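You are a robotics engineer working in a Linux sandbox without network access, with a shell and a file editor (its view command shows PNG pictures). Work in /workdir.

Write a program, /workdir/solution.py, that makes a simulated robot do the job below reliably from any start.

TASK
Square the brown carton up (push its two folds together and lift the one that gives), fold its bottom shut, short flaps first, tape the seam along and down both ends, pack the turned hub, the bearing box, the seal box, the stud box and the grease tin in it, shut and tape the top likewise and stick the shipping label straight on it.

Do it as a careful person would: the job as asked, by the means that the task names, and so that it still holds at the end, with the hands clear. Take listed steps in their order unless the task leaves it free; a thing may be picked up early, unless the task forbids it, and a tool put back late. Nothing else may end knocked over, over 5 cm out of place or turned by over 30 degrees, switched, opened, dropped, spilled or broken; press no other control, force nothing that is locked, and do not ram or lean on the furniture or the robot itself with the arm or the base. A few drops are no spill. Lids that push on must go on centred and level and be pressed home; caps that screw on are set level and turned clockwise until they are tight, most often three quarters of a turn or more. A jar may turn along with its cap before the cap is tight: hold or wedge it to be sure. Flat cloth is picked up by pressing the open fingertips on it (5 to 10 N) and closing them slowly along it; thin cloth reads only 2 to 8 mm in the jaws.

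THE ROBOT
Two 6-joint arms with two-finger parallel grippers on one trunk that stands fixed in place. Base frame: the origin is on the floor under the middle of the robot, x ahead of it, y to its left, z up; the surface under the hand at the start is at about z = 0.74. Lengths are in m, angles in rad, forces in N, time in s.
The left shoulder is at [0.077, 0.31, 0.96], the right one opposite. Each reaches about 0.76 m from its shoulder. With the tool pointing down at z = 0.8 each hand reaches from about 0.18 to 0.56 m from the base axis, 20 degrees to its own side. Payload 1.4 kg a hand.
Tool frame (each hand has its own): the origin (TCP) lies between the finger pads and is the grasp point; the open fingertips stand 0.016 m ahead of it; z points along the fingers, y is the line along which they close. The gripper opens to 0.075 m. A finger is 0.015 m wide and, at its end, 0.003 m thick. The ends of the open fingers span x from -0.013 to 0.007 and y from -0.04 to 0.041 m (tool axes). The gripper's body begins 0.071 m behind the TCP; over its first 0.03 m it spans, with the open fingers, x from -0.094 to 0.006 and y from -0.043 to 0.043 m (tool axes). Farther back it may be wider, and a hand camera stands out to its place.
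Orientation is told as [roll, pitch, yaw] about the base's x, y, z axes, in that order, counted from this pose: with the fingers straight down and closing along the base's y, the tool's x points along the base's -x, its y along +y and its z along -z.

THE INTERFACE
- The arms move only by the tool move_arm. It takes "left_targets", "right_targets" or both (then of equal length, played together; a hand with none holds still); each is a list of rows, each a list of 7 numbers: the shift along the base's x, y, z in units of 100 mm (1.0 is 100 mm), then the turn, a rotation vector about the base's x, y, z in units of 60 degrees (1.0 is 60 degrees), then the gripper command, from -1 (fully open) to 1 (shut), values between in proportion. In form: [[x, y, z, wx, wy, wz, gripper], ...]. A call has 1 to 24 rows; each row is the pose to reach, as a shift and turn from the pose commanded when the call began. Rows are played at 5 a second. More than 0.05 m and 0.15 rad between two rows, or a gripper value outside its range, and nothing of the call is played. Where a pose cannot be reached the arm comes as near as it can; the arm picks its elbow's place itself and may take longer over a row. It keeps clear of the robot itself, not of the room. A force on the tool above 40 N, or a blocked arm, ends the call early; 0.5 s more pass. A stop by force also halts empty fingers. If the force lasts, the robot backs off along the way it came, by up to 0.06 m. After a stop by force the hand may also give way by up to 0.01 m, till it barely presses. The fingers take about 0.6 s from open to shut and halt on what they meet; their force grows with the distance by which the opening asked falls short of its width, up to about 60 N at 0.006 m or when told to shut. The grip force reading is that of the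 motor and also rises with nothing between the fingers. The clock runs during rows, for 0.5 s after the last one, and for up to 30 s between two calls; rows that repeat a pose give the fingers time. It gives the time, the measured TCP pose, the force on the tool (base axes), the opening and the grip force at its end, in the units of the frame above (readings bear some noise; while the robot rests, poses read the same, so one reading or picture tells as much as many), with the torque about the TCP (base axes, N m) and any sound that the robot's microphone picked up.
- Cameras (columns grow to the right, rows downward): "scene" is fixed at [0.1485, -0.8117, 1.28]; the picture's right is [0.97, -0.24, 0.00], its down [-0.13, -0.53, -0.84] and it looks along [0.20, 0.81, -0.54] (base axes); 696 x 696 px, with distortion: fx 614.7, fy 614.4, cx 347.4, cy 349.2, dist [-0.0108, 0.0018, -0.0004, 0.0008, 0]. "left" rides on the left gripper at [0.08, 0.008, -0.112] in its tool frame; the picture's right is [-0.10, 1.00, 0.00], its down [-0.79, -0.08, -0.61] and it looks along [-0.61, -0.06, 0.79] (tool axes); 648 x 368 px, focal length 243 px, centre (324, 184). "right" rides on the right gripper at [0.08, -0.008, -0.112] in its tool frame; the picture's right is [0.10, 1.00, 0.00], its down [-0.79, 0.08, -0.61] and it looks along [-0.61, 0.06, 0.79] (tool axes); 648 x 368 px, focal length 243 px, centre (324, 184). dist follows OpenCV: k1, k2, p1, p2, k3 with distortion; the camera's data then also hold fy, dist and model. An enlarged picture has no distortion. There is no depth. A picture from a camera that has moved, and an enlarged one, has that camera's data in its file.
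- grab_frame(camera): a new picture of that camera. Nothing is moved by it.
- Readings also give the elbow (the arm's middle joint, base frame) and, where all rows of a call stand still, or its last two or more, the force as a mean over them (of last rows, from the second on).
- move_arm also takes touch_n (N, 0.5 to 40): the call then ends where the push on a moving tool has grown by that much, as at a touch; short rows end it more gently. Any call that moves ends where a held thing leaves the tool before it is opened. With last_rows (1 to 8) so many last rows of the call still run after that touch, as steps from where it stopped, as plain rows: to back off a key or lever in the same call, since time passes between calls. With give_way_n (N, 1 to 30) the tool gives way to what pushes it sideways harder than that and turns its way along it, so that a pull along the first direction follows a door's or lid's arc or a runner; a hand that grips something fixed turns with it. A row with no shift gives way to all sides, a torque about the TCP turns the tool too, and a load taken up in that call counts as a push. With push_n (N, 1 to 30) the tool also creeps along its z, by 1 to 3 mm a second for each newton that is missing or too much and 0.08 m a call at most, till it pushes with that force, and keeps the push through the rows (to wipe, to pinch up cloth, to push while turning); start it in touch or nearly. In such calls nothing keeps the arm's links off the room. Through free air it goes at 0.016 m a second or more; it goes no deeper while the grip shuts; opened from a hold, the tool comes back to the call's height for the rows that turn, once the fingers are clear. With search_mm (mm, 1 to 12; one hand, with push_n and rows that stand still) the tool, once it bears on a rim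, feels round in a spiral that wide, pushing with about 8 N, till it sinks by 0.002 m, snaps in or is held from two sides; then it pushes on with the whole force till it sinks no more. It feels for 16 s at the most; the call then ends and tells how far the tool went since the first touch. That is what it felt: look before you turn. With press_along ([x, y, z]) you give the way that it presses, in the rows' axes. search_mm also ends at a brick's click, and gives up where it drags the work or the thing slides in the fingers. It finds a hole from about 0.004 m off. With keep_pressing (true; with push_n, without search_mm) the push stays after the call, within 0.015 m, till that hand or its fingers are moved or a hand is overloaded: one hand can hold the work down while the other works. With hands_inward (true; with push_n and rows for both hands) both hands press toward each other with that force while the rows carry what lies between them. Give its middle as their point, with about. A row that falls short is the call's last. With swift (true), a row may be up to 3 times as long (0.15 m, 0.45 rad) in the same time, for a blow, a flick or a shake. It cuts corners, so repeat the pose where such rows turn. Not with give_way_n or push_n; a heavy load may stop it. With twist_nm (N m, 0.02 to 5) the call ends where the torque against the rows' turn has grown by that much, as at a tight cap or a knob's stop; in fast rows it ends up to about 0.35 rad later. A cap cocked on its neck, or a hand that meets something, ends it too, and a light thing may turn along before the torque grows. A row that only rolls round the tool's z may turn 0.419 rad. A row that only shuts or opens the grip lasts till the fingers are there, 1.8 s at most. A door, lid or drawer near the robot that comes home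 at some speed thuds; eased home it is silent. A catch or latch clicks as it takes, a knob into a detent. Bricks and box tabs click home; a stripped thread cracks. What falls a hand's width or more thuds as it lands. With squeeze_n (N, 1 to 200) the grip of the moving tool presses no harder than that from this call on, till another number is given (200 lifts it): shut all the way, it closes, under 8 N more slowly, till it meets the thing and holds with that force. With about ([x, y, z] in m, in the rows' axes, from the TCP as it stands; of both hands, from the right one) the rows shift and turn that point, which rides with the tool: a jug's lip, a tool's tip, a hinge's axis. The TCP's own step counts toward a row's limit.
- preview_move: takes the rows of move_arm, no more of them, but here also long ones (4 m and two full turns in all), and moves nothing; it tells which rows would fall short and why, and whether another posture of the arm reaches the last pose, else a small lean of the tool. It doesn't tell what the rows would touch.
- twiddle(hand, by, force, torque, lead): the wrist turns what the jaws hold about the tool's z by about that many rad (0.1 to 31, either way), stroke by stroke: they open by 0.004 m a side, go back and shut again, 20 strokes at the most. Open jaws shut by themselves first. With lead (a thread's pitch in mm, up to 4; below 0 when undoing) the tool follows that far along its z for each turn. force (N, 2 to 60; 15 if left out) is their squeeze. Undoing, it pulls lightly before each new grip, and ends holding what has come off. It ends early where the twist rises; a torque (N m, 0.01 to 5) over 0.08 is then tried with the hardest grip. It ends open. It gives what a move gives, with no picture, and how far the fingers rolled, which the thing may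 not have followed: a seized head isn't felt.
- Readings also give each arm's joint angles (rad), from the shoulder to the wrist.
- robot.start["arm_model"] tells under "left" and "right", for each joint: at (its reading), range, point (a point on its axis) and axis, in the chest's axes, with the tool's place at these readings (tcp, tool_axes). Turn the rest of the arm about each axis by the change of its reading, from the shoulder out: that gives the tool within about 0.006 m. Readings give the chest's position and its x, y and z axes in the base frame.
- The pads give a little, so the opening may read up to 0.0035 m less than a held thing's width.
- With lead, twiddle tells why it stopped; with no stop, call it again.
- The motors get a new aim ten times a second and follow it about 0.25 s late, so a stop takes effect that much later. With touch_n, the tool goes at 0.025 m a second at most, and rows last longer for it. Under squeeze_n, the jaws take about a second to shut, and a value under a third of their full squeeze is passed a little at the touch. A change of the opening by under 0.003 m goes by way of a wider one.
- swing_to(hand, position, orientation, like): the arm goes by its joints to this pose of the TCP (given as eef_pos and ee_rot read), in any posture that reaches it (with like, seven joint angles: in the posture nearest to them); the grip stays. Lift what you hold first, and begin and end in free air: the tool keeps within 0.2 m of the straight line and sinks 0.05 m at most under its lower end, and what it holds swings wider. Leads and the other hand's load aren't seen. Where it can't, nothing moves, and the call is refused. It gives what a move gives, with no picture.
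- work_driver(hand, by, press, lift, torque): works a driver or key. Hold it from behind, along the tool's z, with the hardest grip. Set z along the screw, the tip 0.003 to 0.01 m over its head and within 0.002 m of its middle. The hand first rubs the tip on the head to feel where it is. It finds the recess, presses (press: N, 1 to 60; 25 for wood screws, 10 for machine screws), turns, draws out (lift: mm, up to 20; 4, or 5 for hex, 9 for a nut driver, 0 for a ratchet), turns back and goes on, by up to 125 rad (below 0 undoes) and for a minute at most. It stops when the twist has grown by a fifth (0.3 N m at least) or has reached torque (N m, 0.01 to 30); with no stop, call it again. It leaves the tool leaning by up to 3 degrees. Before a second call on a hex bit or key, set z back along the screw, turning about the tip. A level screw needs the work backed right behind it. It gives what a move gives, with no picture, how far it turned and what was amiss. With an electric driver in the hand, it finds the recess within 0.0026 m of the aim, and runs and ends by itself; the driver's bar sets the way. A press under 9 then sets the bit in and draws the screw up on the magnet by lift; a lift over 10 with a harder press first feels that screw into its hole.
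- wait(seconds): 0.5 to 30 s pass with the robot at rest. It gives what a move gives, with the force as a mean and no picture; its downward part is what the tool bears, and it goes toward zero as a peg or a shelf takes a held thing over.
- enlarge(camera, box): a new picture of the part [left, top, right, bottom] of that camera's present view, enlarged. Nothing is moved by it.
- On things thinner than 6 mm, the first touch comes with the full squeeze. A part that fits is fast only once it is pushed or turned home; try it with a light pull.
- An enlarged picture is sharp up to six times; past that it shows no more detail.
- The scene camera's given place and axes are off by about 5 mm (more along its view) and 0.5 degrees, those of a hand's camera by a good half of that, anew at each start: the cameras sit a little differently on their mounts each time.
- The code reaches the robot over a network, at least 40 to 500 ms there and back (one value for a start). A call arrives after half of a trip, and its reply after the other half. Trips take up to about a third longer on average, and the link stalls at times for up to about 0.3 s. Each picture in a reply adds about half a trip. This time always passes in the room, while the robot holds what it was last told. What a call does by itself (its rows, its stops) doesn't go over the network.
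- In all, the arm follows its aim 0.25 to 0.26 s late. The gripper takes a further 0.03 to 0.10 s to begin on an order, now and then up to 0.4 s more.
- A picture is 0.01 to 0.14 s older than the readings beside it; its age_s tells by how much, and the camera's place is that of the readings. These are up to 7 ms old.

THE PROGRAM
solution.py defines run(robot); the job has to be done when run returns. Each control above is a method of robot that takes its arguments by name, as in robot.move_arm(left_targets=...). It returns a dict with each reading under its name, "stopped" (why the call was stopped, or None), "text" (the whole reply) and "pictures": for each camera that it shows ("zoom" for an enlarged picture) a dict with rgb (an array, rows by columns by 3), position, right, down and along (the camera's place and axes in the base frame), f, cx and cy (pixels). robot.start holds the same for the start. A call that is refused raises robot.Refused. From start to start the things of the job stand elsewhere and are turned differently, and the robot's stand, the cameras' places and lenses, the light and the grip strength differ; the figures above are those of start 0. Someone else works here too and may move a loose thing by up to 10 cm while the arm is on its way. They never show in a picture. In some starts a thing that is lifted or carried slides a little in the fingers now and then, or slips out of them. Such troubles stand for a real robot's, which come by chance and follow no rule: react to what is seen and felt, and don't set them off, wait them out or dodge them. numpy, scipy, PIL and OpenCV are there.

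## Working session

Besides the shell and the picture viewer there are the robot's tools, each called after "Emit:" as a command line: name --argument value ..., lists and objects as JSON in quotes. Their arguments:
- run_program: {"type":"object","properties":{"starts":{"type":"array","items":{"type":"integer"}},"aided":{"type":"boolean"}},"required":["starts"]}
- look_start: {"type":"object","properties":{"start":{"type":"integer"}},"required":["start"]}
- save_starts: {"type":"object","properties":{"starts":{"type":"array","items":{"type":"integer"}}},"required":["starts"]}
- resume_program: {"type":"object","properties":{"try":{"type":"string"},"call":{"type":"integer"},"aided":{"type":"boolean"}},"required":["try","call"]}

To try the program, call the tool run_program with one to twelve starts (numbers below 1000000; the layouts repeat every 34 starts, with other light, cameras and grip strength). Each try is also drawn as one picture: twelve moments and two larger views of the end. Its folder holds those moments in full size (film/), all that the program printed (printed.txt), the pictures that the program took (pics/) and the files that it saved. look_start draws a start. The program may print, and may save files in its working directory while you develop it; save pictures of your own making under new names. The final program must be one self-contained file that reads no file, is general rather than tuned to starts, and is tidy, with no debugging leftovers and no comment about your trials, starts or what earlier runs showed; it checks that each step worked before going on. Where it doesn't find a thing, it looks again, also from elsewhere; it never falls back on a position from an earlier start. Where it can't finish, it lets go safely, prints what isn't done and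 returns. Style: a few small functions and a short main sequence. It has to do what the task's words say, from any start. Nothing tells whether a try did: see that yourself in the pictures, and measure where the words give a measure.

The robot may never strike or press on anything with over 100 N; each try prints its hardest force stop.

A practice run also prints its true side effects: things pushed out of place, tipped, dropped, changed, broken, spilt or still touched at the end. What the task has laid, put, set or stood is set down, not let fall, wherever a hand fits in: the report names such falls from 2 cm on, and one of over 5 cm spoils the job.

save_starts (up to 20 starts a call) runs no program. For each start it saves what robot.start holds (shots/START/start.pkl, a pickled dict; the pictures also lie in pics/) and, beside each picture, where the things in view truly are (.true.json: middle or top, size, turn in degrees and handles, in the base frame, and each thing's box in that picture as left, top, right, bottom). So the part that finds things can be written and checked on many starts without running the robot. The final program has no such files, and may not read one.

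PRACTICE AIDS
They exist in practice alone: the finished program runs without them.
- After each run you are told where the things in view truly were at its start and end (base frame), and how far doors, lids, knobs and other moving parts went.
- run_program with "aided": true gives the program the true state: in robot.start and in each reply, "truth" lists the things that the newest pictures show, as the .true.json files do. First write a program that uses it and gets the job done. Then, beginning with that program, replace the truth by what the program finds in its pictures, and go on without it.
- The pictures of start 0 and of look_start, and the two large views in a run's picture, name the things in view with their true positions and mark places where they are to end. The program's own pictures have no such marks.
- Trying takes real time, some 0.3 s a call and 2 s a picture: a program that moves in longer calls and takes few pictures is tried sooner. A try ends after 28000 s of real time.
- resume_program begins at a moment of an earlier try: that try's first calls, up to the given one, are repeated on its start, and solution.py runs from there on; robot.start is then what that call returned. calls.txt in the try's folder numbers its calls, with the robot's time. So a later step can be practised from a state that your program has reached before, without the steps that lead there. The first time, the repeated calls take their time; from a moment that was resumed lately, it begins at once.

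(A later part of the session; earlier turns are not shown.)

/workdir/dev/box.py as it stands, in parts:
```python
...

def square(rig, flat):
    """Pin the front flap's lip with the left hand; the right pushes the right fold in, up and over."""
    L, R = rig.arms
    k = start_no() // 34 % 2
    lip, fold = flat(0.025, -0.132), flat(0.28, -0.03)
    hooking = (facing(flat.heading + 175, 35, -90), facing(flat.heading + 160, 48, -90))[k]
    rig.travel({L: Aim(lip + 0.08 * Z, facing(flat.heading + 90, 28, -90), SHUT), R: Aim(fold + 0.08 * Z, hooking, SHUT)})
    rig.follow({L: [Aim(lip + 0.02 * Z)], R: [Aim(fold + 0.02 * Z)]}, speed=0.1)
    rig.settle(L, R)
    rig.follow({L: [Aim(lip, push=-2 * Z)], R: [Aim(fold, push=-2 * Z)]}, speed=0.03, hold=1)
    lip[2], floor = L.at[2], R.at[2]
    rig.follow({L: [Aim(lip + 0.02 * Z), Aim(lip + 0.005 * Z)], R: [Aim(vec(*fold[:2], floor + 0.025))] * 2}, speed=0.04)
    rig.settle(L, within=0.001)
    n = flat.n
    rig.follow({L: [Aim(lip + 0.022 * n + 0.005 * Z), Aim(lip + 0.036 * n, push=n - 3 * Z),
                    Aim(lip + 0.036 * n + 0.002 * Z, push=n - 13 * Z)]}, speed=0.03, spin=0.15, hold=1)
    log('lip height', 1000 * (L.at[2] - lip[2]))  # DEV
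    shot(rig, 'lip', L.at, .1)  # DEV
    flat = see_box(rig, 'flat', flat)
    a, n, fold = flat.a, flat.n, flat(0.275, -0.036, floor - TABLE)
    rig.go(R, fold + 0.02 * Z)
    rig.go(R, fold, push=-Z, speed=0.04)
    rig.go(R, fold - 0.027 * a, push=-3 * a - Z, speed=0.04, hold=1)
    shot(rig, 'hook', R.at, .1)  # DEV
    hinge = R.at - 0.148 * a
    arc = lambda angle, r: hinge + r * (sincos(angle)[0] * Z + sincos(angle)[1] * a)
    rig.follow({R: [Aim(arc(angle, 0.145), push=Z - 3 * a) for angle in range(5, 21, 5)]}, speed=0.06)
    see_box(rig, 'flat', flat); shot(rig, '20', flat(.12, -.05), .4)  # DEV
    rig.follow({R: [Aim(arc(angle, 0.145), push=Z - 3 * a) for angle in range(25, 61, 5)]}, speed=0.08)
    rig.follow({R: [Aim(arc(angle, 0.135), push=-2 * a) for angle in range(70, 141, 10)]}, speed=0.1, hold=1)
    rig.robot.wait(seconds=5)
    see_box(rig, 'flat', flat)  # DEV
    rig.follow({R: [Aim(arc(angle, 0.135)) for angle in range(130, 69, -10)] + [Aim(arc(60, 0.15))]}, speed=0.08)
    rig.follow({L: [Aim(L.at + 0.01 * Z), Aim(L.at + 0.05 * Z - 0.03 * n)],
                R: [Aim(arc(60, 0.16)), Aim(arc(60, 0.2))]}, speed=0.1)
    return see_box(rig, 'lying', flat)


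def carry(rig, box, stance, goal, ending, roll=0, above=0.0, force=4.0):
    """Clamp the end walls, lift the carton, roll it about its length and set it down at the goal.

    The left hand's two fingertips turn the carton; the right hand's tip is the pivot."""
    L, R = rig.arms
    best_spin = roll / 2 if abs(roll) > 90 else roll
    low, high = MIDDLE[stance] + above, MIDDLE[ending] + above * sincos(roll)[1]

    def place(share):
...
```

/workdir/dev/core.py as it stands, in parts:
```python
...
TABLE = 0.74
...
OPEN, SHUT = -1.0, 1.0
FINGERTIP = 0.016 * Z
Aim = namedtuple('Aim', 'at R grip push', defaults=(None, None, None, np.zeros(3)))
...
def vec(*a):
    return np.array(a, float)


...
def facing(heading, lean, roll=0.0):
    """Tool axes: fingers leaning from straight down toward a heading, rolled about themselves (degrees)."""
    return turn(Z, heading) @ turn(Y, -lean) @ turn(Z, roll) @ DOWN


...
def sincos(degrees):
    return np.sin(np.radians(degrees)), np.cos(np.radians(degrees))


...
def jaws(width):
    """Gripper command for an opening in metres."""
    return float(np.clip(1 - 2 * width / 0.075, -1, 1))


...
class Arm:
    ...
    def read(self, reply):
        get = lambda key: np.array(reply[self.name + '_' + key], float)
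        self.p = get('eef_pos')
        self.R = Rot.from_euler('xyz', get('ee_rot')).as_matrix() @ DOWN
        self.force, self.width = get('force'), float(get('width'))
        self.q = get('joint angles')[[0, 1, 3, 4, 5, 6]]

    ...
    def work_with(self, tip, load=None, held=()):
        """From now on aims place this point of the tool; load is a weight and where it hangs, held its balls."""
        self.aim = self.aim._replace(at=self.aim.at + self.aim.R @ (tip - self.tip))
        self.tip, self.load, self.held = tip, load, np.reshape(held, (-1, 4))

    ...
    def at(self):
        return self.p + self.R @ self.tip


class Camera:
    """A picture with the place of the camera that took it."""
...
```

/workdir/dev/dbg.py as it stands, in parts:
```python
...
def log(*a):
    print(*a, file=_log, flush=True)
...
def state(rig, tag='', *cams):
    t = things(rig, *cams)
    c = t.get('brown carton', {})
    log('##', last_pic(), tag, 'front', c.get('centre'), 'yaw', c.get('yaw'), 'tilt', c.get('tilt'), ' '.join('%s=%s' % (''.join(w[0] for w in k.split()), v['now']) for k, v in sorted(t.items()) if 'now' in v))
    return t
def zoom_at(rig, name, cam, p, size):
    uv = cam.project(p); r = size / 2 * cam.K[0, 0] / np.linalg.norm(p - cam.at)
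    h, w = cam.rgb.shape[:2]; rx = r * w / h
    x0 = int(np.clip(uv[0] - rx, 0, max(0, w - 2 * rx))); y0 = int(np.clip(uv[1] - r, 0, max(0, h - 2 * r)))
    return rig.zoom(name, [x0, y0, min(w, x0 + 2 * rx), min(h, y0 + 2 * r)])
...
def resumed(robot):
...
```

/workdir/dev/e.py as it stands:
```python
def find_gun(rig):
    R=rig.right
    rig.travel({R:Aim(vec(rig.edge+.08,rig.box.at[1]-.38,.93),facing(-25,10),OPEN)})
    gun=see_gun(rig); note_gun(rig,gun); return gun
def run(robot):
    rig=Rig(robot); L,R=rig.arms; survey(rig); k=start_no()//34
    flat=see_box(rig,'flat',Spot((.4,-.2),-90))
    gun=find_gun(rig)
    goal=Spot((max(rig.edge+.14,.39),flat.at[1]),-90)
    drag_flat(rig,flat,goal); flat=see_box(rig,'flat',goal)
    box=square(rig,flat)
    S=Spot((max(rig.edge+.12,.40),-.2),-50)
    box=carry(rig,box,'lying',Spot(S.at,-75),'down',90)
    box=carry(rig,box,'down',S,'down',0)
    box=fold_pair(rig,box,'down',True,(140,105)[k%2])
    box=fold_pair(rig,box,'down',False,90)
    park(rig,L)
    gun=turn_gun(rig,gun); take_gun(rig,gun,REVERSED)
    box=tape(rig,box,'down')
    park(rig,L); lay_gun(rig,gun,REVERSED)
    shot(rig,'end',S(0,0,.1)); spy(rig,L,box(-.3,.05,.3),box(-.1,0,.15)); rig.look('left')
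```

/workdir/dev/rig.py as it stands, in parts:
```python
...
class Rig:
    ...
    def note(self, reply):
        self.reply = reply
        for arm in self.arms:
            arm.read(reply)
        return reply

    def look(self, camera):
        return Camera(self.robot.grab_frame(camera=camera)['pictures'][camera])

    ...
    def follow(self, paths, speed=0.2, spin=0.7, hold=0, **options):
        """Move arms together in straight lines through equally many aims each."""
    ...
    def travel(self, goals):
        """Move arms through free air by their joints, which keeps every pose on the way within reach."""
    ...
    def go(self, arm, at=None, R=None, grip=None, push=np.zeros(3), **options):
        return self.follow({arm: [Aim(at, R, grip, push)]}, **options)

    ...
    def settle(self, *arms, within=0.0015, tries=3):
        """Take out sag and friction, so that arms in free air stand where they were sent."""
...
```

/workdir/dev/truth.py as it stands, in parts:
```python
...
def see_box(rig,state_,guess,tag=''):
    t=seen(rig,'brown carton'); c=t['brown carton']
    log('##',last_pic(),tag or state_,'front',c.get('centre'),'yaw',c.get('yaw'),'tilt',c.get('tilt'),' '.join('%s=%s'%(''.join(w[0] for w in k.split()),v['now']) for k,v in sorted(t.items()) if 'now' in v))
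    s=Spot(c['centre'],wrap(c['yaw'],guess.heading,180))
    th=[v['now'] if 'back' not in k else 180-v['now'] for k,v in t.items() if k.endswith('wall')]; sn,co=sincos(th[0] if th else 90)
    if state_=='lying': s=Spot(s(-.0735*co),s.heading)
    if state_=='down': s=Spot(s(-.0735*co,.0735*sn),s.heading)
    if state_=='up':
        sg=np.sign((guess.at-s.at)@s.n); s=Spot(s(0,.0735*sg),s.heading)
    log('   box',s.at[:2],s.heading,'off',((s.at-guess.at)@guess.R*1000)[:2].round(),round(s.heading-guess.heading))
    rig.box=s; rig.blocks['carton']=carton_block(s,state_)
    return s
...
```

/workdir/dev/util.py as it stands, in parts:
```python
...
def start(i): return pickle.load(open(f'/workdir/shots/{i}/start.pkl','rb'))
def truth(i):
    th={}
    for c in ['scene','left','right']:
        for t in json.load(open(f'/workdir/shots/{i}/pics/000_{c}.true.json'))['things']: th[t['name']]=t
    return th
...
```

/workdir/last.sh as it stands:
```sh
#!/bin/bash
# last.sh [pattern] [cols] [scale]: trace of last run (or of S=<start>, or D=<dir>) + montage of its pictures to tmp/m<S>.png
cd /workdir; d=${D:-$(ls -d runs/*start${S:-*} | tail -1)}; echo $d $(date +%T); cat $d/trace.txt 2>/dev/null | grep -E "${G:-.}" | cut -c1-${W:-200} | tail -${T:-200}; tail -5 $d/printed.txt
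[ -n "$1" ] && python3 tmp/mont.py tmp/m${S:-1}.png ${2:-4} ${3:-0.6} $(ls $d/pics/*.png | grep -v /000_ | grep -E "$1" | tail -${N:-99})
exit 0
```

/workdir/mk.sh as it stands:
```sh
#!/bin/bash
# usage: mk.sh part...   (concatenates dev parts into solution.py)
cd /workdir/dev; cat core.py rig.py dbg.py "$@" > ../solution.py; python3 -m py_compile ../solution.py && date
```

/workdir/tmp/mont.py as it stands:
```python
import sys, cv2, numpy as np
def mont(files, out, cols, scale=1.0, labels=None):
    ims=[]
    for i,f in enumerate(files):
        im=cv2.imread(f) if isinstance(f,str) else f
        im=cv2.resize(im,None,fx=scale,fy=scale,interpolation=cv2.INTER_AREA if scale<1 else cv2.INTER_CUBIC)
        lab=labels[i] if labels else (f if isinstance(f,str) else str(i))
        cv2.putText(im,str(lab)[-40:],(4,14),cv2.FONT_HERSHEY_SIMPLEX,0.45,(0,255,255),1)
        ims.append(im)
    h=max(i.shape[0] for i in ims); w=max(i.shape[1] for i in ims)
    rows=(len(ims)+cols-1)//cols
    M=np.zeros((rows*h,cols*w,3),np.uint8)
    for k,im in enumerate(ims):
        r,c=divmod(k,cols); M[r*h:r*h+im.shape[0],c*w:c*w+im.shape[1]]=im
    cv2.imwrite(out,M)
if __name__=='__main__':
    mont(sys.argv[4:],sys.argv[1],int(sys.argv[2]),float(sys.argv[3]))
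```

View /workdir/tmp/m1.png

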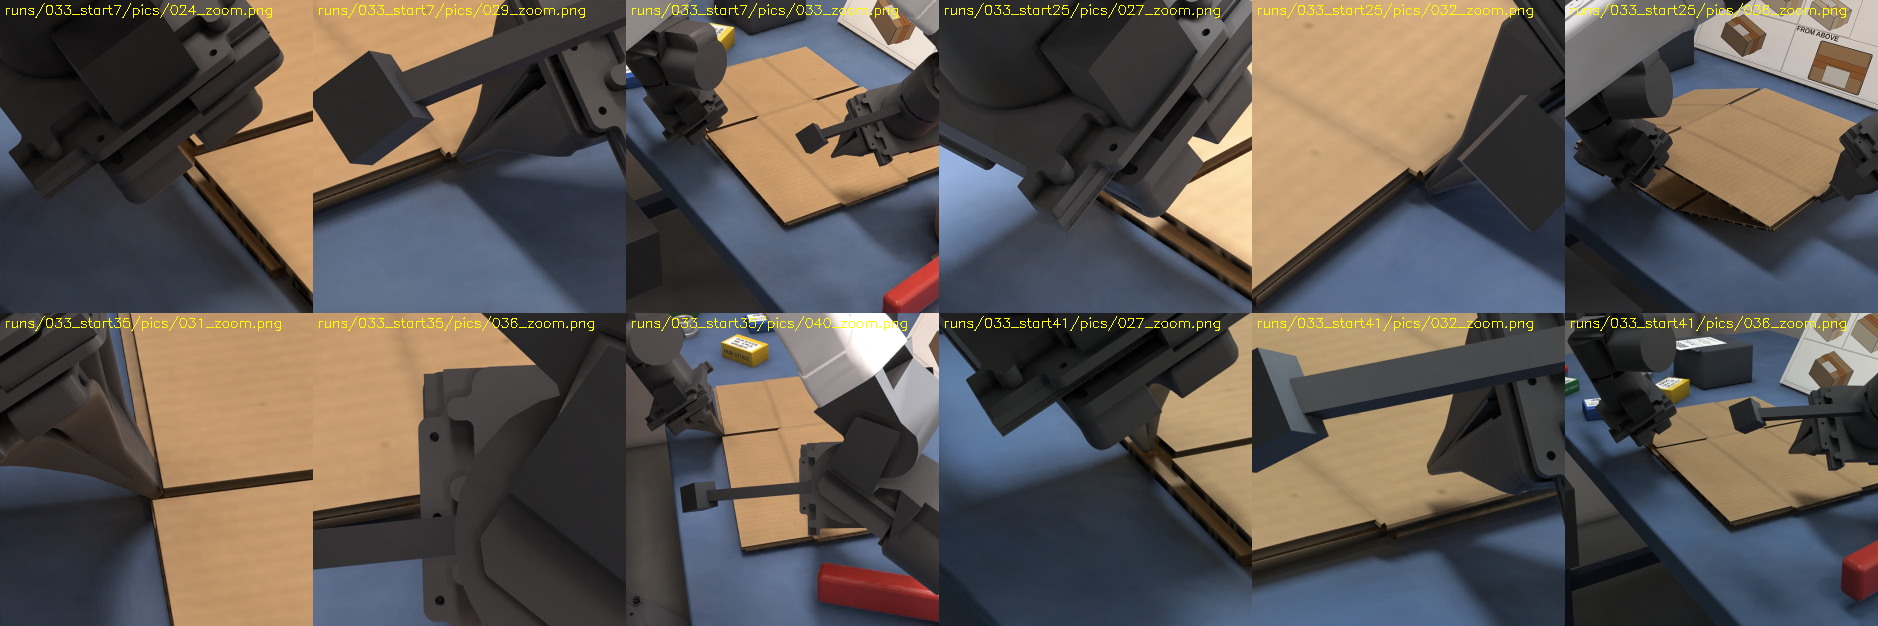

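```bash
cd /workdir; sed -n 18,34p runs/033_start7/calls.txt | cut -c1-150; cat > dev/exp1.py <<'EOF'
def run(robot):
    rig=resumed(robot); L,R=rig.arms
    cam=Camera(robot.start['pictures']['scene'])
    for k in range(8):
        state(rig,'step %d'%k); zoom_at(rig,'scene',cam,vec(.425,-.385,.755),.06)
        r=rig.note(robot.move_arm(right_targets=[[0,0.003,0.03,0,0,0,1]]))
        log(R.at,R.force,L.at,L.force)
    rig.look('right'); zoom_at(rig,'right',rig.look('right'),R.at,.05); zoom_at(rig,'left',rig.look('left'),L.at,.05)
EOF
./mk.sh truth.py box.py tape.py exp1.py
```

```text
18 24.2 s move_arm
19 28.4 s move_arm
20 28.4 s enlarge
21 28.6 s grab_frame
22 29.4 s move_arm
23 30.6 s move_arm
24 32.6 s move_arm
25 32.6 s enlarge
26 34.9 s move_arm
27 34.9 s grab_frame
28 35.1 s enlarge
29 37.4 s move_arm
30 41.4 s move_arm
31 47.0 s wait
32 47.0 s grab_frame
33 50.9 s move_arm
34 52.9 s move_arm
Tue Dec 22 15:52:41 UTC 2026
```

Emit:
resume_program --try "runs/033_start7" --call 25 --aided true

```text
start 7: the program ran to its end; ended at 42 s after 30 calls; force stops 0; side effects: kit carton back is still touched; kit carton front bottom is still touched; picture: runs/034_start7/film.png
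truly, at the start (base frame, m): brown carton middle [0.45, -0.125, 0.742], turned -90.0 degrees; turned hub middle [0.49, 0.199, 0.755], turned 74.0 degrees; brown carton inside top [0.41, -0.125, 0.818], turned -90.0 degrees; bearing box middle [0.346, 0.024, 0.75], turned 169.0 degrees; seal box middle [0.321, 0.172, 0.751], turned 34.0 degrees; stud box middle [0.478, 0.04, 0.754], turned -144.0 degrees; grease tin middle [0.338, 0.253, 0.753], turned -25.0 degrees; shipping label middle [0.568, 0.11, 0.815], turned -90.0 degrees; brown carton left bottom flap middle [0.37, -0.095, 0.748], turned to 0.0 degrees (shut 90.0, open 0.0); brown carton front bottom flap middle [0.366, -0.125, 0.742], turned to 0.0 degrees (shut 90.0, open 0.0); brown carton left wall middle [0.45, -0.095, 0.748], turned to 2.0 degrees (shut 90.0, open 0.0); brown carton back bottom flap middle [0.366, -0.275, 0.751], turned to 0.0 degrees (shut 90.0, open 0.0); brown carton right bottom flap middle [0.37, -0.305, 0.744], turned to -0.0 degrees (shut 90.0, open 0.0); brown carton back wall middle [0.45, -0.275, 0.751], turned to 178.0 degrees (shut 90.0, open 0.0); brown carton left top flap middle [0.53, -0.095, 0.748], turned to 0.0 degrees (shut 90.0, open 0.0); brown carton front top flap middle [0.534, -0.125, 0.742], turned to 0.0 degrees (shut 90.0, open 0.0)
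truly, at the end (base frame, m): brown carton middle [0.475, -0.131, 0.742], turned -93.0 degrees; turned hub middle [0.49, 0.199, 0.755], turned 74.0 degrees; brown carton inside top [0.435, -0.129, 0.819], turned -93.0 degrees; bearing box middle [0.346, 0.024, 0.75], turned 169.0 degrees; stud box middle [0.478, 0.04, 0.754], turned -144.0 degrees; grease tin middle [0.338, 0.253, 0.753], turned -25.0 degrees; shipping label middle [0.568, 0.11, 0.815], turned -90.0 degrees; brown carton front bottom flap middle [0.391, -0.127, 0.742], turned to -0.1 degrees (shut 90.0, open 0.0); brown carton left bottom flap middle [0.397, -0.096, 0.755], turned to 0.4 degrees (shut 90.0, open 0.0); brown carton right bottom flap middle [0.386, -0.307, 0.751], turned to -0.0 degrees (shut 90.0, open 0.0); brown carton back wall middle [0.467, -0.28, 0.764], turned to 172.9 degrees (shut 90.0, open 0.0); brown carton back bottom flap middle [0.383, -0.276, 0.764], turned to 0.0 degrees (shut 90.0, open 0.0); brown carton left wall middle [0.477, -0.101, 0.755], turned to 7.1 degrees (shut 90.0, open 0.0); red tape gun middle [0.486, -0.518, 0.769], turned 9.0 degrees; brown carton back top flap middle [0.551, -0.285, 0.764], turned to 0.0 degrees (shut 90.0, open 0.0); brown carton front top flap middle [0.559, -0.136, 0.742], turned to 0.0 degrees (shut 90.0, open 0.0)
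truly, parts that move: brown carton left bottom flap turns from 90 (shut) to 0 (open) degrees: 0 at the start, 0 to 0.4 on the way, 0.4 at the end; brown carton front bottom flap turns from 90 (shut) to 0 (open) degrees: 0 at the start, -0.1 to 0.1 on the way, -0.1 at the end; brown carton left wall turns from 90 (shut) to 0 (open) degrees: 2 at the start, 2 to 7.1 on the way, 7.1 at the end; brown carton back bottom flap turns from 90 (shut) to 0 (open) degrees: 0 at the start, 0 to 0 on the way, 0 at the end; brown carton right bottom flap turns from 90 (shut) to 0 (open) degrees: -0 at the start, -0 to -0 on the way, -0 at the end; brown carton back wall turns from 90 (shut) to 0 (open) degrees: 178 at the start, 172.9 to 178 on the way, 172.9 at the end; brown carton left top flap turns from 90 (shut) to 0 (open) degrees: 0 at the start, 0 to 0 on the way, 0 at the end; brown carton front top flap turns from 90 (shut) to 0 (open) degrees: 0 at the start, 0 to 0 on the way, 0 at the end
```

```bash
cd /workdir; S=7 W=130 ./last.sh zoom 5 0.5
```

```text
runs/034_start7 15:54:20
keys ['stopped', 'text', 'time', 'left_eef_pos', 'left_ee_rot', 'left_force', 'left_moment', 'left_width', 'left_gripper_force', '
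## 033 step 0 front [0.474, -0.133, 0.742] yaw -93.0 tilt 0 bbf=0.0 bw=178.0 fbf=-0.1 lbf=0.4 lw=2.0 rbf=-0.0 rw=2.0
[ 0.421 -0.384  0.749] [-0.8 -3.9 -0.4] [ 0.347 -0.152  0.744] [-1.9 -1.6 14.7]
## 036 step 1 front [0.474, -0.133, 0.742] yaw -93.0 tilt 0 bbf=0.0 bw=178.0 fbf=-0.1 lbf=0.4 lw=2.0 rbf=-0.0 rw=2.0
[ 0.421 -0.384  0.752] [ 1.6 -5.3  0.3] [ 0.347 -0.152  0.744] [-2.3 -1.8 14.9]
## 039 step 2 front [0.474, -0.133, 0.742] yaw -93.0 tilt 0 bbf=0.0 bw=177.2 fbf=-0.1 lbf=0.4 lw=2.8 rbf=-0.0 rw=2.8
[ 0.421 -0.384  0.752] [ 0.2 -5.4  0.7] [ 0.347 -0.152  0.745] [-2.6 -2.  15.2]
## 042 step 3 front [0.474, -0.133, 0.742] yaw -93.0 tilt 0 bbf=0.0 bw=177.2 fbf=-0.1 lbf=0.4 lw=2.8 rbf=-0.0 rw=2.8
[ 0.421 -0.384  0.752] [ 0.6 -3.7 -0.6] [ 0.347 -0.152  0.745] [-2.2 -0.6 14.3]
## 045 step 4 front [0.474, -0.133, 0.742] yaw -93.0 tilt 0 bbf=0.0 bw=177.0 fbf=-0.1 lbf=0.4 lw=3.0 rbf=-0.0 rw=3.0
[ 0.422 -0.384  0.755] [ 1.5 -5.2  0.3] [ 0.347 -0.152  0.745] [-1.7 -1.  15.4]
## 048 step 5 front [0.475, -0.133, 0.742] yaw -93.0 tilt 0 bbf=0.0 bw=175.9 fbf=-0.1 lbf=0.4 lw=4.1 rbf=-0.0 rw=4.1
[ 0.421 -0.383  0.756] [ 1.  -4.3 -0.9] [ 0.347 -0.152  0.745] [-2.3 -2.4 14.2]
## 051 step 6 front [0.475, -0.133, 0.742] yaw -93.0 tilt 0 bbf=0.0 bw=175.4 fbf=-0.1 lbf=0.4 lw=4.6 rbf=-0.0 rw=4.6
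[ 0.423 -0.382  0.761] [ 0.3 -4.7 -0.8] [ 0.347 -0.152  0.745] [-2.1 -1.7 14.3]
## 054 step 7 front [0.475, -0.132, 0.742] yaw -93.0 tilt 0 bbf=0.0 bw=173.6 fbf=-0.1 lbf=0.4 lw=6.4 rbf=-0.0 rw=6.4
[ 0.423 -0.382  0.763] [ 1.7 -4.9 -2. ] [ 0.348 -0.152  0.745] [-1.9 -1.  14.3]
```

View /workdir/tmp/m7.png

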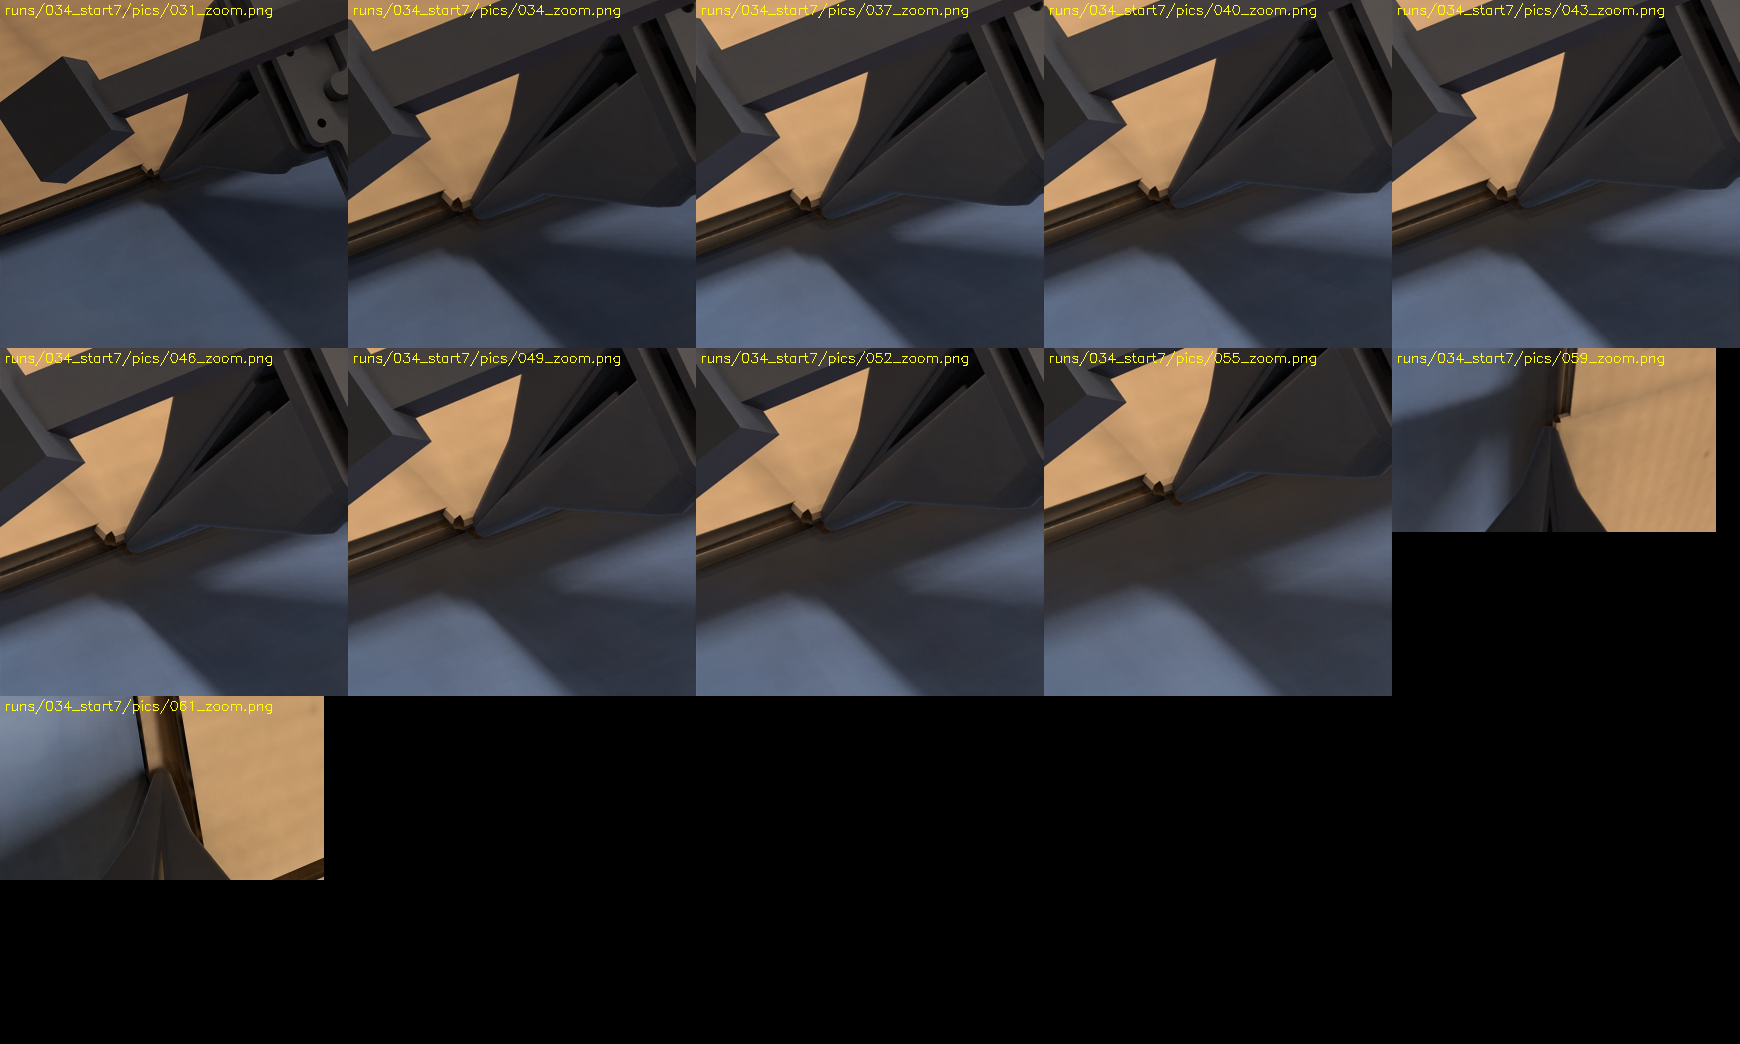

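```bash
cd /workdir
cat > tmp/edit1.py <<'EOF'
s=open('dev/box.py').read()
a=s.index('def square(rig, flat):'); b=s.index('def carry(')
new='''def square(rig, flat):
    """Pin the front flap's lip with the left hand; the right pushes the right fold in, up and over."""
    L, R = rig.arms
    lip, fold = flat(0.018, -0.132), flat(0.315, -0.03)
    R.work_with(FINGERTIP - 0.02 * Y)
    rig.travel({L: Aim(lip + 0.08 * Z, facing(flat.heading + 90, 28, -90), SHUT),
                R: Aim(flat(0.28, -0.03, 0.08), facing(flat.heading + 175, 38, -90), jaws(0.04))})
    fold = flat(0.28, -0.03)
    rig.follow({L: [Aim(lip + 0.02 * Z)], R: [Aim(fold + 0.02 * Z)]}, speed=0.1)
    rig.settle(L, R)
    rig.follow({L: [Aim(lip, push=-2 * Z)], R: [Aim(fold, push=-2 * Z)]}, speed=0.03, hold=1)
    lip[2], floor = L.at[2], R.at[2]
    rig.follow({L: [Aim(lip + 0.02 * Z), Aim(lip + 0.005 * Z)], R: [Aim(vec(*fold[:2], floor + 0.025))] * 2}, speed=0.04)
    rig.settle(L, within=0.001)
    n = flat.n
    rig.follow({L: [Aim(lip + 0.02 * n + 0.005 * Z), Aim(lip + 0.032 * n, push=n - 3 * Z),
                    Aim(lip + 0.032 * n + 0.002 * Z, push=n - 13 * Z)]}, speed=0.03, spin=0.15, hold=1)
    log('lip height', 1000 * (L.at[2] - lip[2]))  # DEV
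    flat = see_box(rig, 'flat', flat)
    a, n, fold = flat.a, flat.n, flat(0.275, -0.03, floor - TABLE)
    rig.go(R, fold + 0.02 * Z)
    rig.go(R, fold, push=-Z, speed=0.04)
    rig.go(R, fold - 0.027 * a, push=-3 * a - Z, speed=0.04, hold=1)
    zoom_at(rig, 'right', rig.look('right'), R.at, .06)  # DEV
    hinge = R.at - 0.148 * a
    arc = lambda angle, r: hinge + r * (sincos(angle)[0] * Z + sincos(angle)[1] * a)
    rig.follow({R: [Aim(arc(angle, 0.144), push=-3 * a) for angle in range(5, 21, 5)]}, speed=0.03)
    see_box(rig, 'flat', flat); zoom_at(rig, 'right', rig.look('right'), R.at, .06)  # DEV
    rig.follow({R: [Aim(arc(angle, 0.142), push=-3 * a) for angle in range(25, 61, 5)]}, speed=0.07)
    rig.follow({R: [Aim(arc(angle, 0.135), push=-2 * a) for angle in range(70, 141, 10)]}, speed=0.1, hold=1)
    rig.robot.wait(seconds=5)
    rig.follow({R: [Aim(arc(angle, 0.135)) for angle in range(130, 69, -10)] + [Aim(arc(60, 0.15))]}, speed=0.08)
    rig.follow({L: [Aim(L.at + 0.01 * Z), Aim(L.at + 0.05 * Z - 0.03 * n)],
                R: [Aim(arc(60, 0.16)), Aim(arc(60, 0.2))]}, speed=0.1)
    R.work_with(FINGERTIP)
    return see_box(rig, 'lying', flat)


'''.replace("lip, fold = flat(0.018, -0.132), flat(0.315, -0.03)","lip, fold = flat(0.018, -0.132), flat(0.28, -0.03)").replace("    fold = flat(0.28, -0.03)\n","").replace("flat(0.28, -0.03, 0.08)","fold + 0.08 * Z")
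open('dev/box.py','w').write(s[:a]+new+s[b:])
s=open('dev/e.py').read()
s=s.replace("max(rig.edge+.14,.39)","max(rig.edge+.145,.41)").replace("    box=square(rig,flat)\n","    box=square(rig,flat)\n    if rig.wall<60: return\n")
open('dev/e.py','w').write(s)
s=open('dev/truth.py').read()
s=s.replace("    if state_=='lying'","    rig.wall=th[0] if th else 90\n    if state_=='lying'")
open('dev/truth.py','w').write(s)
EOF
python3 tmp/edit1.py; ./mk.sh truth.py box.py tape.py e.py
```

```text
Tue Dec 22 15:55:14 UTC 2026
```

Emit:
run_program --starts '[7,35,59]' --aided true

```text
start 7: the program ran to its end; ended at 56 s after 38 calls; force stops 0; side effects: none; picture: runs/035_start7/film.png
truly, at the start (base frame, m): brown carton middle [0.45, -0.125, 0.742], turned -90.0 degrees; turned hub middle [0.49, 0.199, 0.755], turned 74.0 degrees; brown carton inside top [0.41, -0.125, 0.818], turned -90.0 degrees; bearing box middle [0.346, 0.024, 0.75], turned 169.0 degrees; seal box middle [0.321, 0.172, 0.751], turned 34.0 degrees; stud box middle [0.478, 0.04, 0.754], turned -144.0 degrees; grease tin middle [0.338, 0.253, 0.753], turned -25.0 degrees; shipping label middle [0.568, 0.11, 0.815], turned -90.0 degrees; brown carton left bottom flap middle [0.37, -0.095, 0.748], turned to 0.0 degrees (shut 90.0, open 0.0); brown carton front bottom flap middle [0.366, -0.125, 0.742], turned to 0.0 degrees (shut 90.0, open 0.0); brown carton left wall middle [0.45, -0.095, 0.748], turned to 2.0 degrees (shut 90.0, open 0.0); brown carton back bottom flap middle [0.366, -0.275, 0.751], turned to 0.0 degrees (shut 90.0, open 0.0); brown carton right bottom flap middle [0.37, -0.305, 0.744], turned to -0.0 degrees (shut 90.0, open 0.0); brown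 carton back wall middle [0.45, -0.275, 0.751], turned to 178.0 degrees (shut 90.0, open 0.0); brown carton left top flap middle [0.53, -0.095, 0.748], turned to 0.0 degrees (shut 90.0, open 0.0); brown carton front top flap middle [0.534, -0.125, 0.742], turned to 0.0 degrees (shut 90.0, open 0.0)
truly, at the end (base frame, m): brown carton middle [0.469, -0.132, 0.742], turned -93.0 degrees; turned hub middle [0.49, 0.199, 0.755], turned 74.0 degrees; brown carton inside top [0.43, -0.129, 0.819], turned -93.0 degrees; bearing box middle [0.346, 0.024, 0.75], turned 169.0 degrees; seal box middle [0.321, 0.172, 0.751], turned 34.0 degrees; stud box middle [0.478, 0.04, 0.754], turned -144.0 degrees; grease tin middle [0.338, 0.253, 0.753], turned -25.0 degrees; shipping label middle [0.568, 0.11, 0.815], turned -90.0 degrees; brown carton front bottom flap middle [0.386, -0.127, 0.742], turned to -0.1 degrees (shut 90.0, open 0.0); brown carton left bottom flap middle [0.391, -0.097, 0.748], turned to 0.2 degrees (shut 90.0, open 0.0); brown carton left wall middle [0.471, -0.102, 0.748], turned to 2.0 degrees (shut 90.0, open 0.0); brown carton back bottom flap middle [0.377, -0.276, 0.751], turned to 0.0 degrees (shut 90.0, open 0.0); brown carton right bottom flap middle [0.379, -0.307, 0.744], turned to -0.0 degrees (shut 90.0, open 0.0); brown carton back wall middle [0.461, -0.281, 0.751], turned to 178.0 degrees (shut 90.0, open 0.0); brown carton right wall middle [0.459, -0.312, 0.744], turned to 2.0 degrees (shut 90.0, open 0.0); brown carton back top flap middle [0.544, -0.286, 0.751], turned to 0.0 degrees (shut 90.0, open 0.0)
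truly, parts that move: brown carton left bottom flap turns from 90 (shut) to 0 (open) degrees: 0 at the start, 0 to 0.2 on the way, 0.2 at the end; brown carton front bottom flap turns from 90 (shut) to 0 (open) degrees: 0 at the start, -0.1 to 0 on the way, -0.1 at the end; brown carton left wall turns from 90 (shut) to 0 (open) degrees: 2 at the start, 2 to 2 on the way, 2 at the end; brown carton back bottom flap turns from 90 (shut) to 0 (open) degrees: 0 at the start, 0 to 0 on the way, 0 at the end; brown carton right bottom flap turns from 90 (shut) to 0 (open) degrees: -0 at the start, -0 to -0 on the way, -0 at the end; brown carton back wall turns from 90 (shut) to 0 (open) degrees: 178 at the start, 178 to 178 on the way, 178 at the end; brown carton left top flap turns from 90 (shut) to 0 (open) degrees: 0 at the start, 0 to 0 on the way, 0 at the end; brown carton front top flap turns from 90 (shut) to 0 (open) degrees: 0 at the start, 0 to 0 on the way, 0 at the end

start 35: the program ran to its end; ended at 271 s after 164 calls; force stops 0; side effects: none; picture: runs/035_start35/film.png
truly, at the start (base frame, m): brown carton middle [0.422, -0.204, 0.742], turned -124.0 degrees; turned hub middle [0.276, 0.132, 0.755], turned -112.0 degrees; brown carton inside top [0.389, -0.181, 0.818], turned -124.0 degrees; bearing box middle [0.42, 0.119, 0.75], turned -180.0 degrees; seal box middle [0.285, 0.216, 0.751], turned 161.0 degrees; stud box middle [0.367, 0.0, 0.754], turned -52.0 degrees; grease tin middle [0.547, 0.185, 0.753], turned 9.0 degrees; shipping label middle [0.553, 0.052, 0.815], turned -78.0 degrees; brown carton left bottom flap middle [0.373, -0.134, 0.748], turned to 0.0 degrees (shut 90.0, open 0.0); brown carton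 front bottom flap middle [0.352, -0.157, 0.742], turned to 0.0 degrees (shut 90.0, open 0.0); brown carton left wall middle [0.439, -0.179, 0.748], turned to 2.0 degrees (shut 90.0, open 0.0); brown carton back bottom flap middle [0.268, -0.281, 0.751], turned to 0.0 degrees (shut 90.0, open 0.0); brown carton back wall middle [0.338, -0.328, 0.751], turned to 178.0 degrees (shut 90.0, open 0.0); brown carton left top flap middle [0.505, -0.224, 0.748], turned to 0.0 degrees (shut 90.0, open 0.0); brown carton front top flap middle [0.491, -0.251, 0.742], turned to 0.0 degrees (shut 90.0, open 0.0); brown carton right bottom flap middle [0.255, -0.308, 0.744], turned to -0.0 degrees (shut 90.0, open 0.0)
truly, at the end (base frame, m): brown carton middle [0.346, -0.203, 0.79], turned 36.0 degrees; bearing box middle [0.42, 0.119, 0.75], turned -180.0 degrees; stud box middle [0.365, 0.001, 0.754], turned -53.0 degrees; grease tin middle [0.547, 0.185, 0.753], turned 9.0 degrees; shipping label middle [0.553, 0.052, 0.815], turned -78.0 degrees; red tape gun middle [0.393, -0.608, 0.769], turned 45.0 degrees; brown carton front bottom flap middle [0.296, -0.135, 0.792], turned to -0.5 degrees (shut 90.0, open 0.0); brown carton left bottom flap middle [0.28, -0.152, 0.747], turned to 0.5 degrees (shut 90.0, open 0.0); brown carton left wall middle [0.328, -0.216, 0.746], turned to 23.4 degrees (shut 90.0, open 0.0); brown carton front top flap middle [0.397, -0.27, 0.788], turned to 0.5 degrees (shut 90.0, open 0.0); brown carton left top flap middle [0.376, -0.28, 0.745], turned to 0.8 degrees (shut 90.0, open 0.0)
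truly, parts that move: brown carton left bottom flap turns from 90 (shut) to 0 (open) degrees: 0 at the start, -3.5 to 14.8 on the way, 0.5 at the end; brown carton front bottom flap turns from 90 (shut) to 0 (open) degrees: 0 at the start, -1.7 to 3.3 on the way, -0.5 at the end; brown carton left wall turns from 90 (shut) to 0 (open) degrees: 2 at the start, 2 to 89.9 on the way, 23.4 at the end; brown carton back bottom flap turns from 90 (shut) to 0 (open) degrees: 0 at the start, -1.8 to 2.4 on the way, 1.2 at the end; brown carton back wall turns from 90 (shut) to 0 (open) degrees: 178 at the start, 45 to 178 on the way, 156.6 at the end; brown carton left top flap turns from 90 (shut) to 0 (open) degrees: 0 at the start, -0.6 to 0.8 on the way, 0.8 at the end; brown carton front top flap turns from 90 (shut) to 0 (open) degrees: 0 at the start, 0 to 1.4 on the way, 0.5 at the end; brown carton right bottom flap turns from 90 (shut) to 0 (open) degrees: -0 at the start, -0.9 to 1.5 on the way, -0.9 at the end

start 59: the program ran to its end; ended at 285 s after 170 calls; force stops 0; side effects: kit grease on the floor; kit carton is still touched; picture: runs/035_start59/film.png
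truly, at the start (base frame, m): brown carton middle [0.458, -0.148, 0.742], turned -90.0 degrees; turned hub middle [0.463, 0.252, 0.755], turned 162.0 degrees; brown carton inside top [0.418, -0.148, 0.818], turned -90.0 degrees; bearing box middle [0.614, 0.219, 0.75], turned 138.0 degrees; seal box middle [0.363, 0.161, 0.751], turned 166.0 degrees; stud box middle [0.463, 0.052, 0.754], turned -57.0 degrees; grease tin middle [0.339, 0.003, 0.753], turned -130.0 degrees; shipping label middle [0.604, 0.104, 0.815], turned -95.0 degrees; brown carton back bottom flap middle [0.375, -0.299, 0.751], turned to 0.0 degrees (shut 90.0, open 0.0); brown carton front bottom flap middle [0.374, -0.149, 0.742], turned to 0.0 degrees (shut 90.0, open 0.0); brown carton left bottom flap middle [0.377, -0.118, 0.748], turned to 0.0 degrees (shut 90.0, open 0.0); brown carton back wall middle [0.459, -0.298, 0.751], turned to 178.0 degrees (shut 90.0, open 0.0); brown carton right bottom flap middle [0.379, -0.329, 0.744], turned to -0.0 degrees (shut 90.0, open 0.0); brown carton left wall middle [0.457, -0.118, 0.748], turned to 2.0 degrees (shut 90.0, open 0.0); brown carton right wall middle [0.459, -0.328, 0.744], turned to 2.0 degrees (shut 90.0, open 0.0); brown carton back top flap middle [0.542, -0.297, 0.751], turned to 0.0 degrees (shut 90.0, open 0.0)
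truly, at the end (base frame, m): brown carton middle [0.165, 0.058, 0.84], turned -90.0 degrees; turned hub middle [0.463, 0.252, 0.755], turned 162.0 degrees; bearing box middle [0.614, 0.219, 0.75], turned 138.0 degrees; seal box middle [0.37, 0.162, 0.751], turned 173.0 degrees; stud box middle [0.463, 0.052, 0.754], turned -57.0 degrees; shipping label middle [0.604, 0.104, 0.815], turned -95.0 degrees; red tape gun middle [0.469, -0.598, 0.769], turned 38.0 degrees; brown carton back bottom flap middle [0.3, 0.052, 0.951], turned to -0.6 degrees (shut 90.0, open 0.0); brown carton back wall middle [0.316, 0.052, 0.869], turned to 92.3 degrees (shut 90.0, open 0.0); brown carton left bottom flap middle [0.231, 0.124, 0.897], turned to 87.2 degrees (shut 90.0, open 0.0); brown carton left wall middle [0.241, 0.162, 0.854], turned to 87.7 degrees (shut 90.0, open 0.0); brown carton back top flap middle [0.328, 0.052, 0.786], turned to 5.0 degrees (shut 90.0, open 0.0); brown carton left top flap middle [0.256, 0.161, 0.776], turned to 1.2 degrees (shut 90.0, open 0.0); brown carton right wall middle [0.24, -0.052, 0.854], turned to 87.7 degrees (shut 90.0, open 0.0); label feeder middle [0.636, 0.102, 0.777], turned -95.0 degrees; brown carton front bottom flap middle [0.12, 0.058, 0.895], turned to -62.3 degrees (shut 90.0, open 0.0)
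truly, parts that move: brown carton back bottom flap turns from 90 (shut) to 0 (open) degrees: 0 at the start, -7.5 to 4.8 on the way, -0.6 at the end; brown carton front bottom flap turns from 90 (shut) to 0 (open) degrees: 0 at the start, -109.5 to 6.8 on the way, -62.3 at the end; brown carton left bottom flap turns from 90 (shut) to 0 (open) degrees: 0 at the start, 0 to 152.3 on the way, 87.2 at the end; brown carton back wall turns from 90 (shut) to 0 (open) degrees: 178 at the start, 45 to 178 on the way, 92.3 at the end; brown carton right bottom flap turns from 90 (shut) to 0 (open) degrees: -0 at the start, -0 to 108 on the way, 46.1 at the end; brown carton left wall turns from 90 (shut) to 0 (open) degrees: 2 at the start, 2 to 118.3 on the way, 87.7 at the end; brown carton right wall turns from 90 (shut) to 0 (open) degrees: 2 at the start, 2 to 135 on the way, 87.7 at the end; brown carton back top flap turns from 90 (shut) to 0 (open) degrees: 0 at the start, 0 to 8.9 on the way, 5 at the end
```

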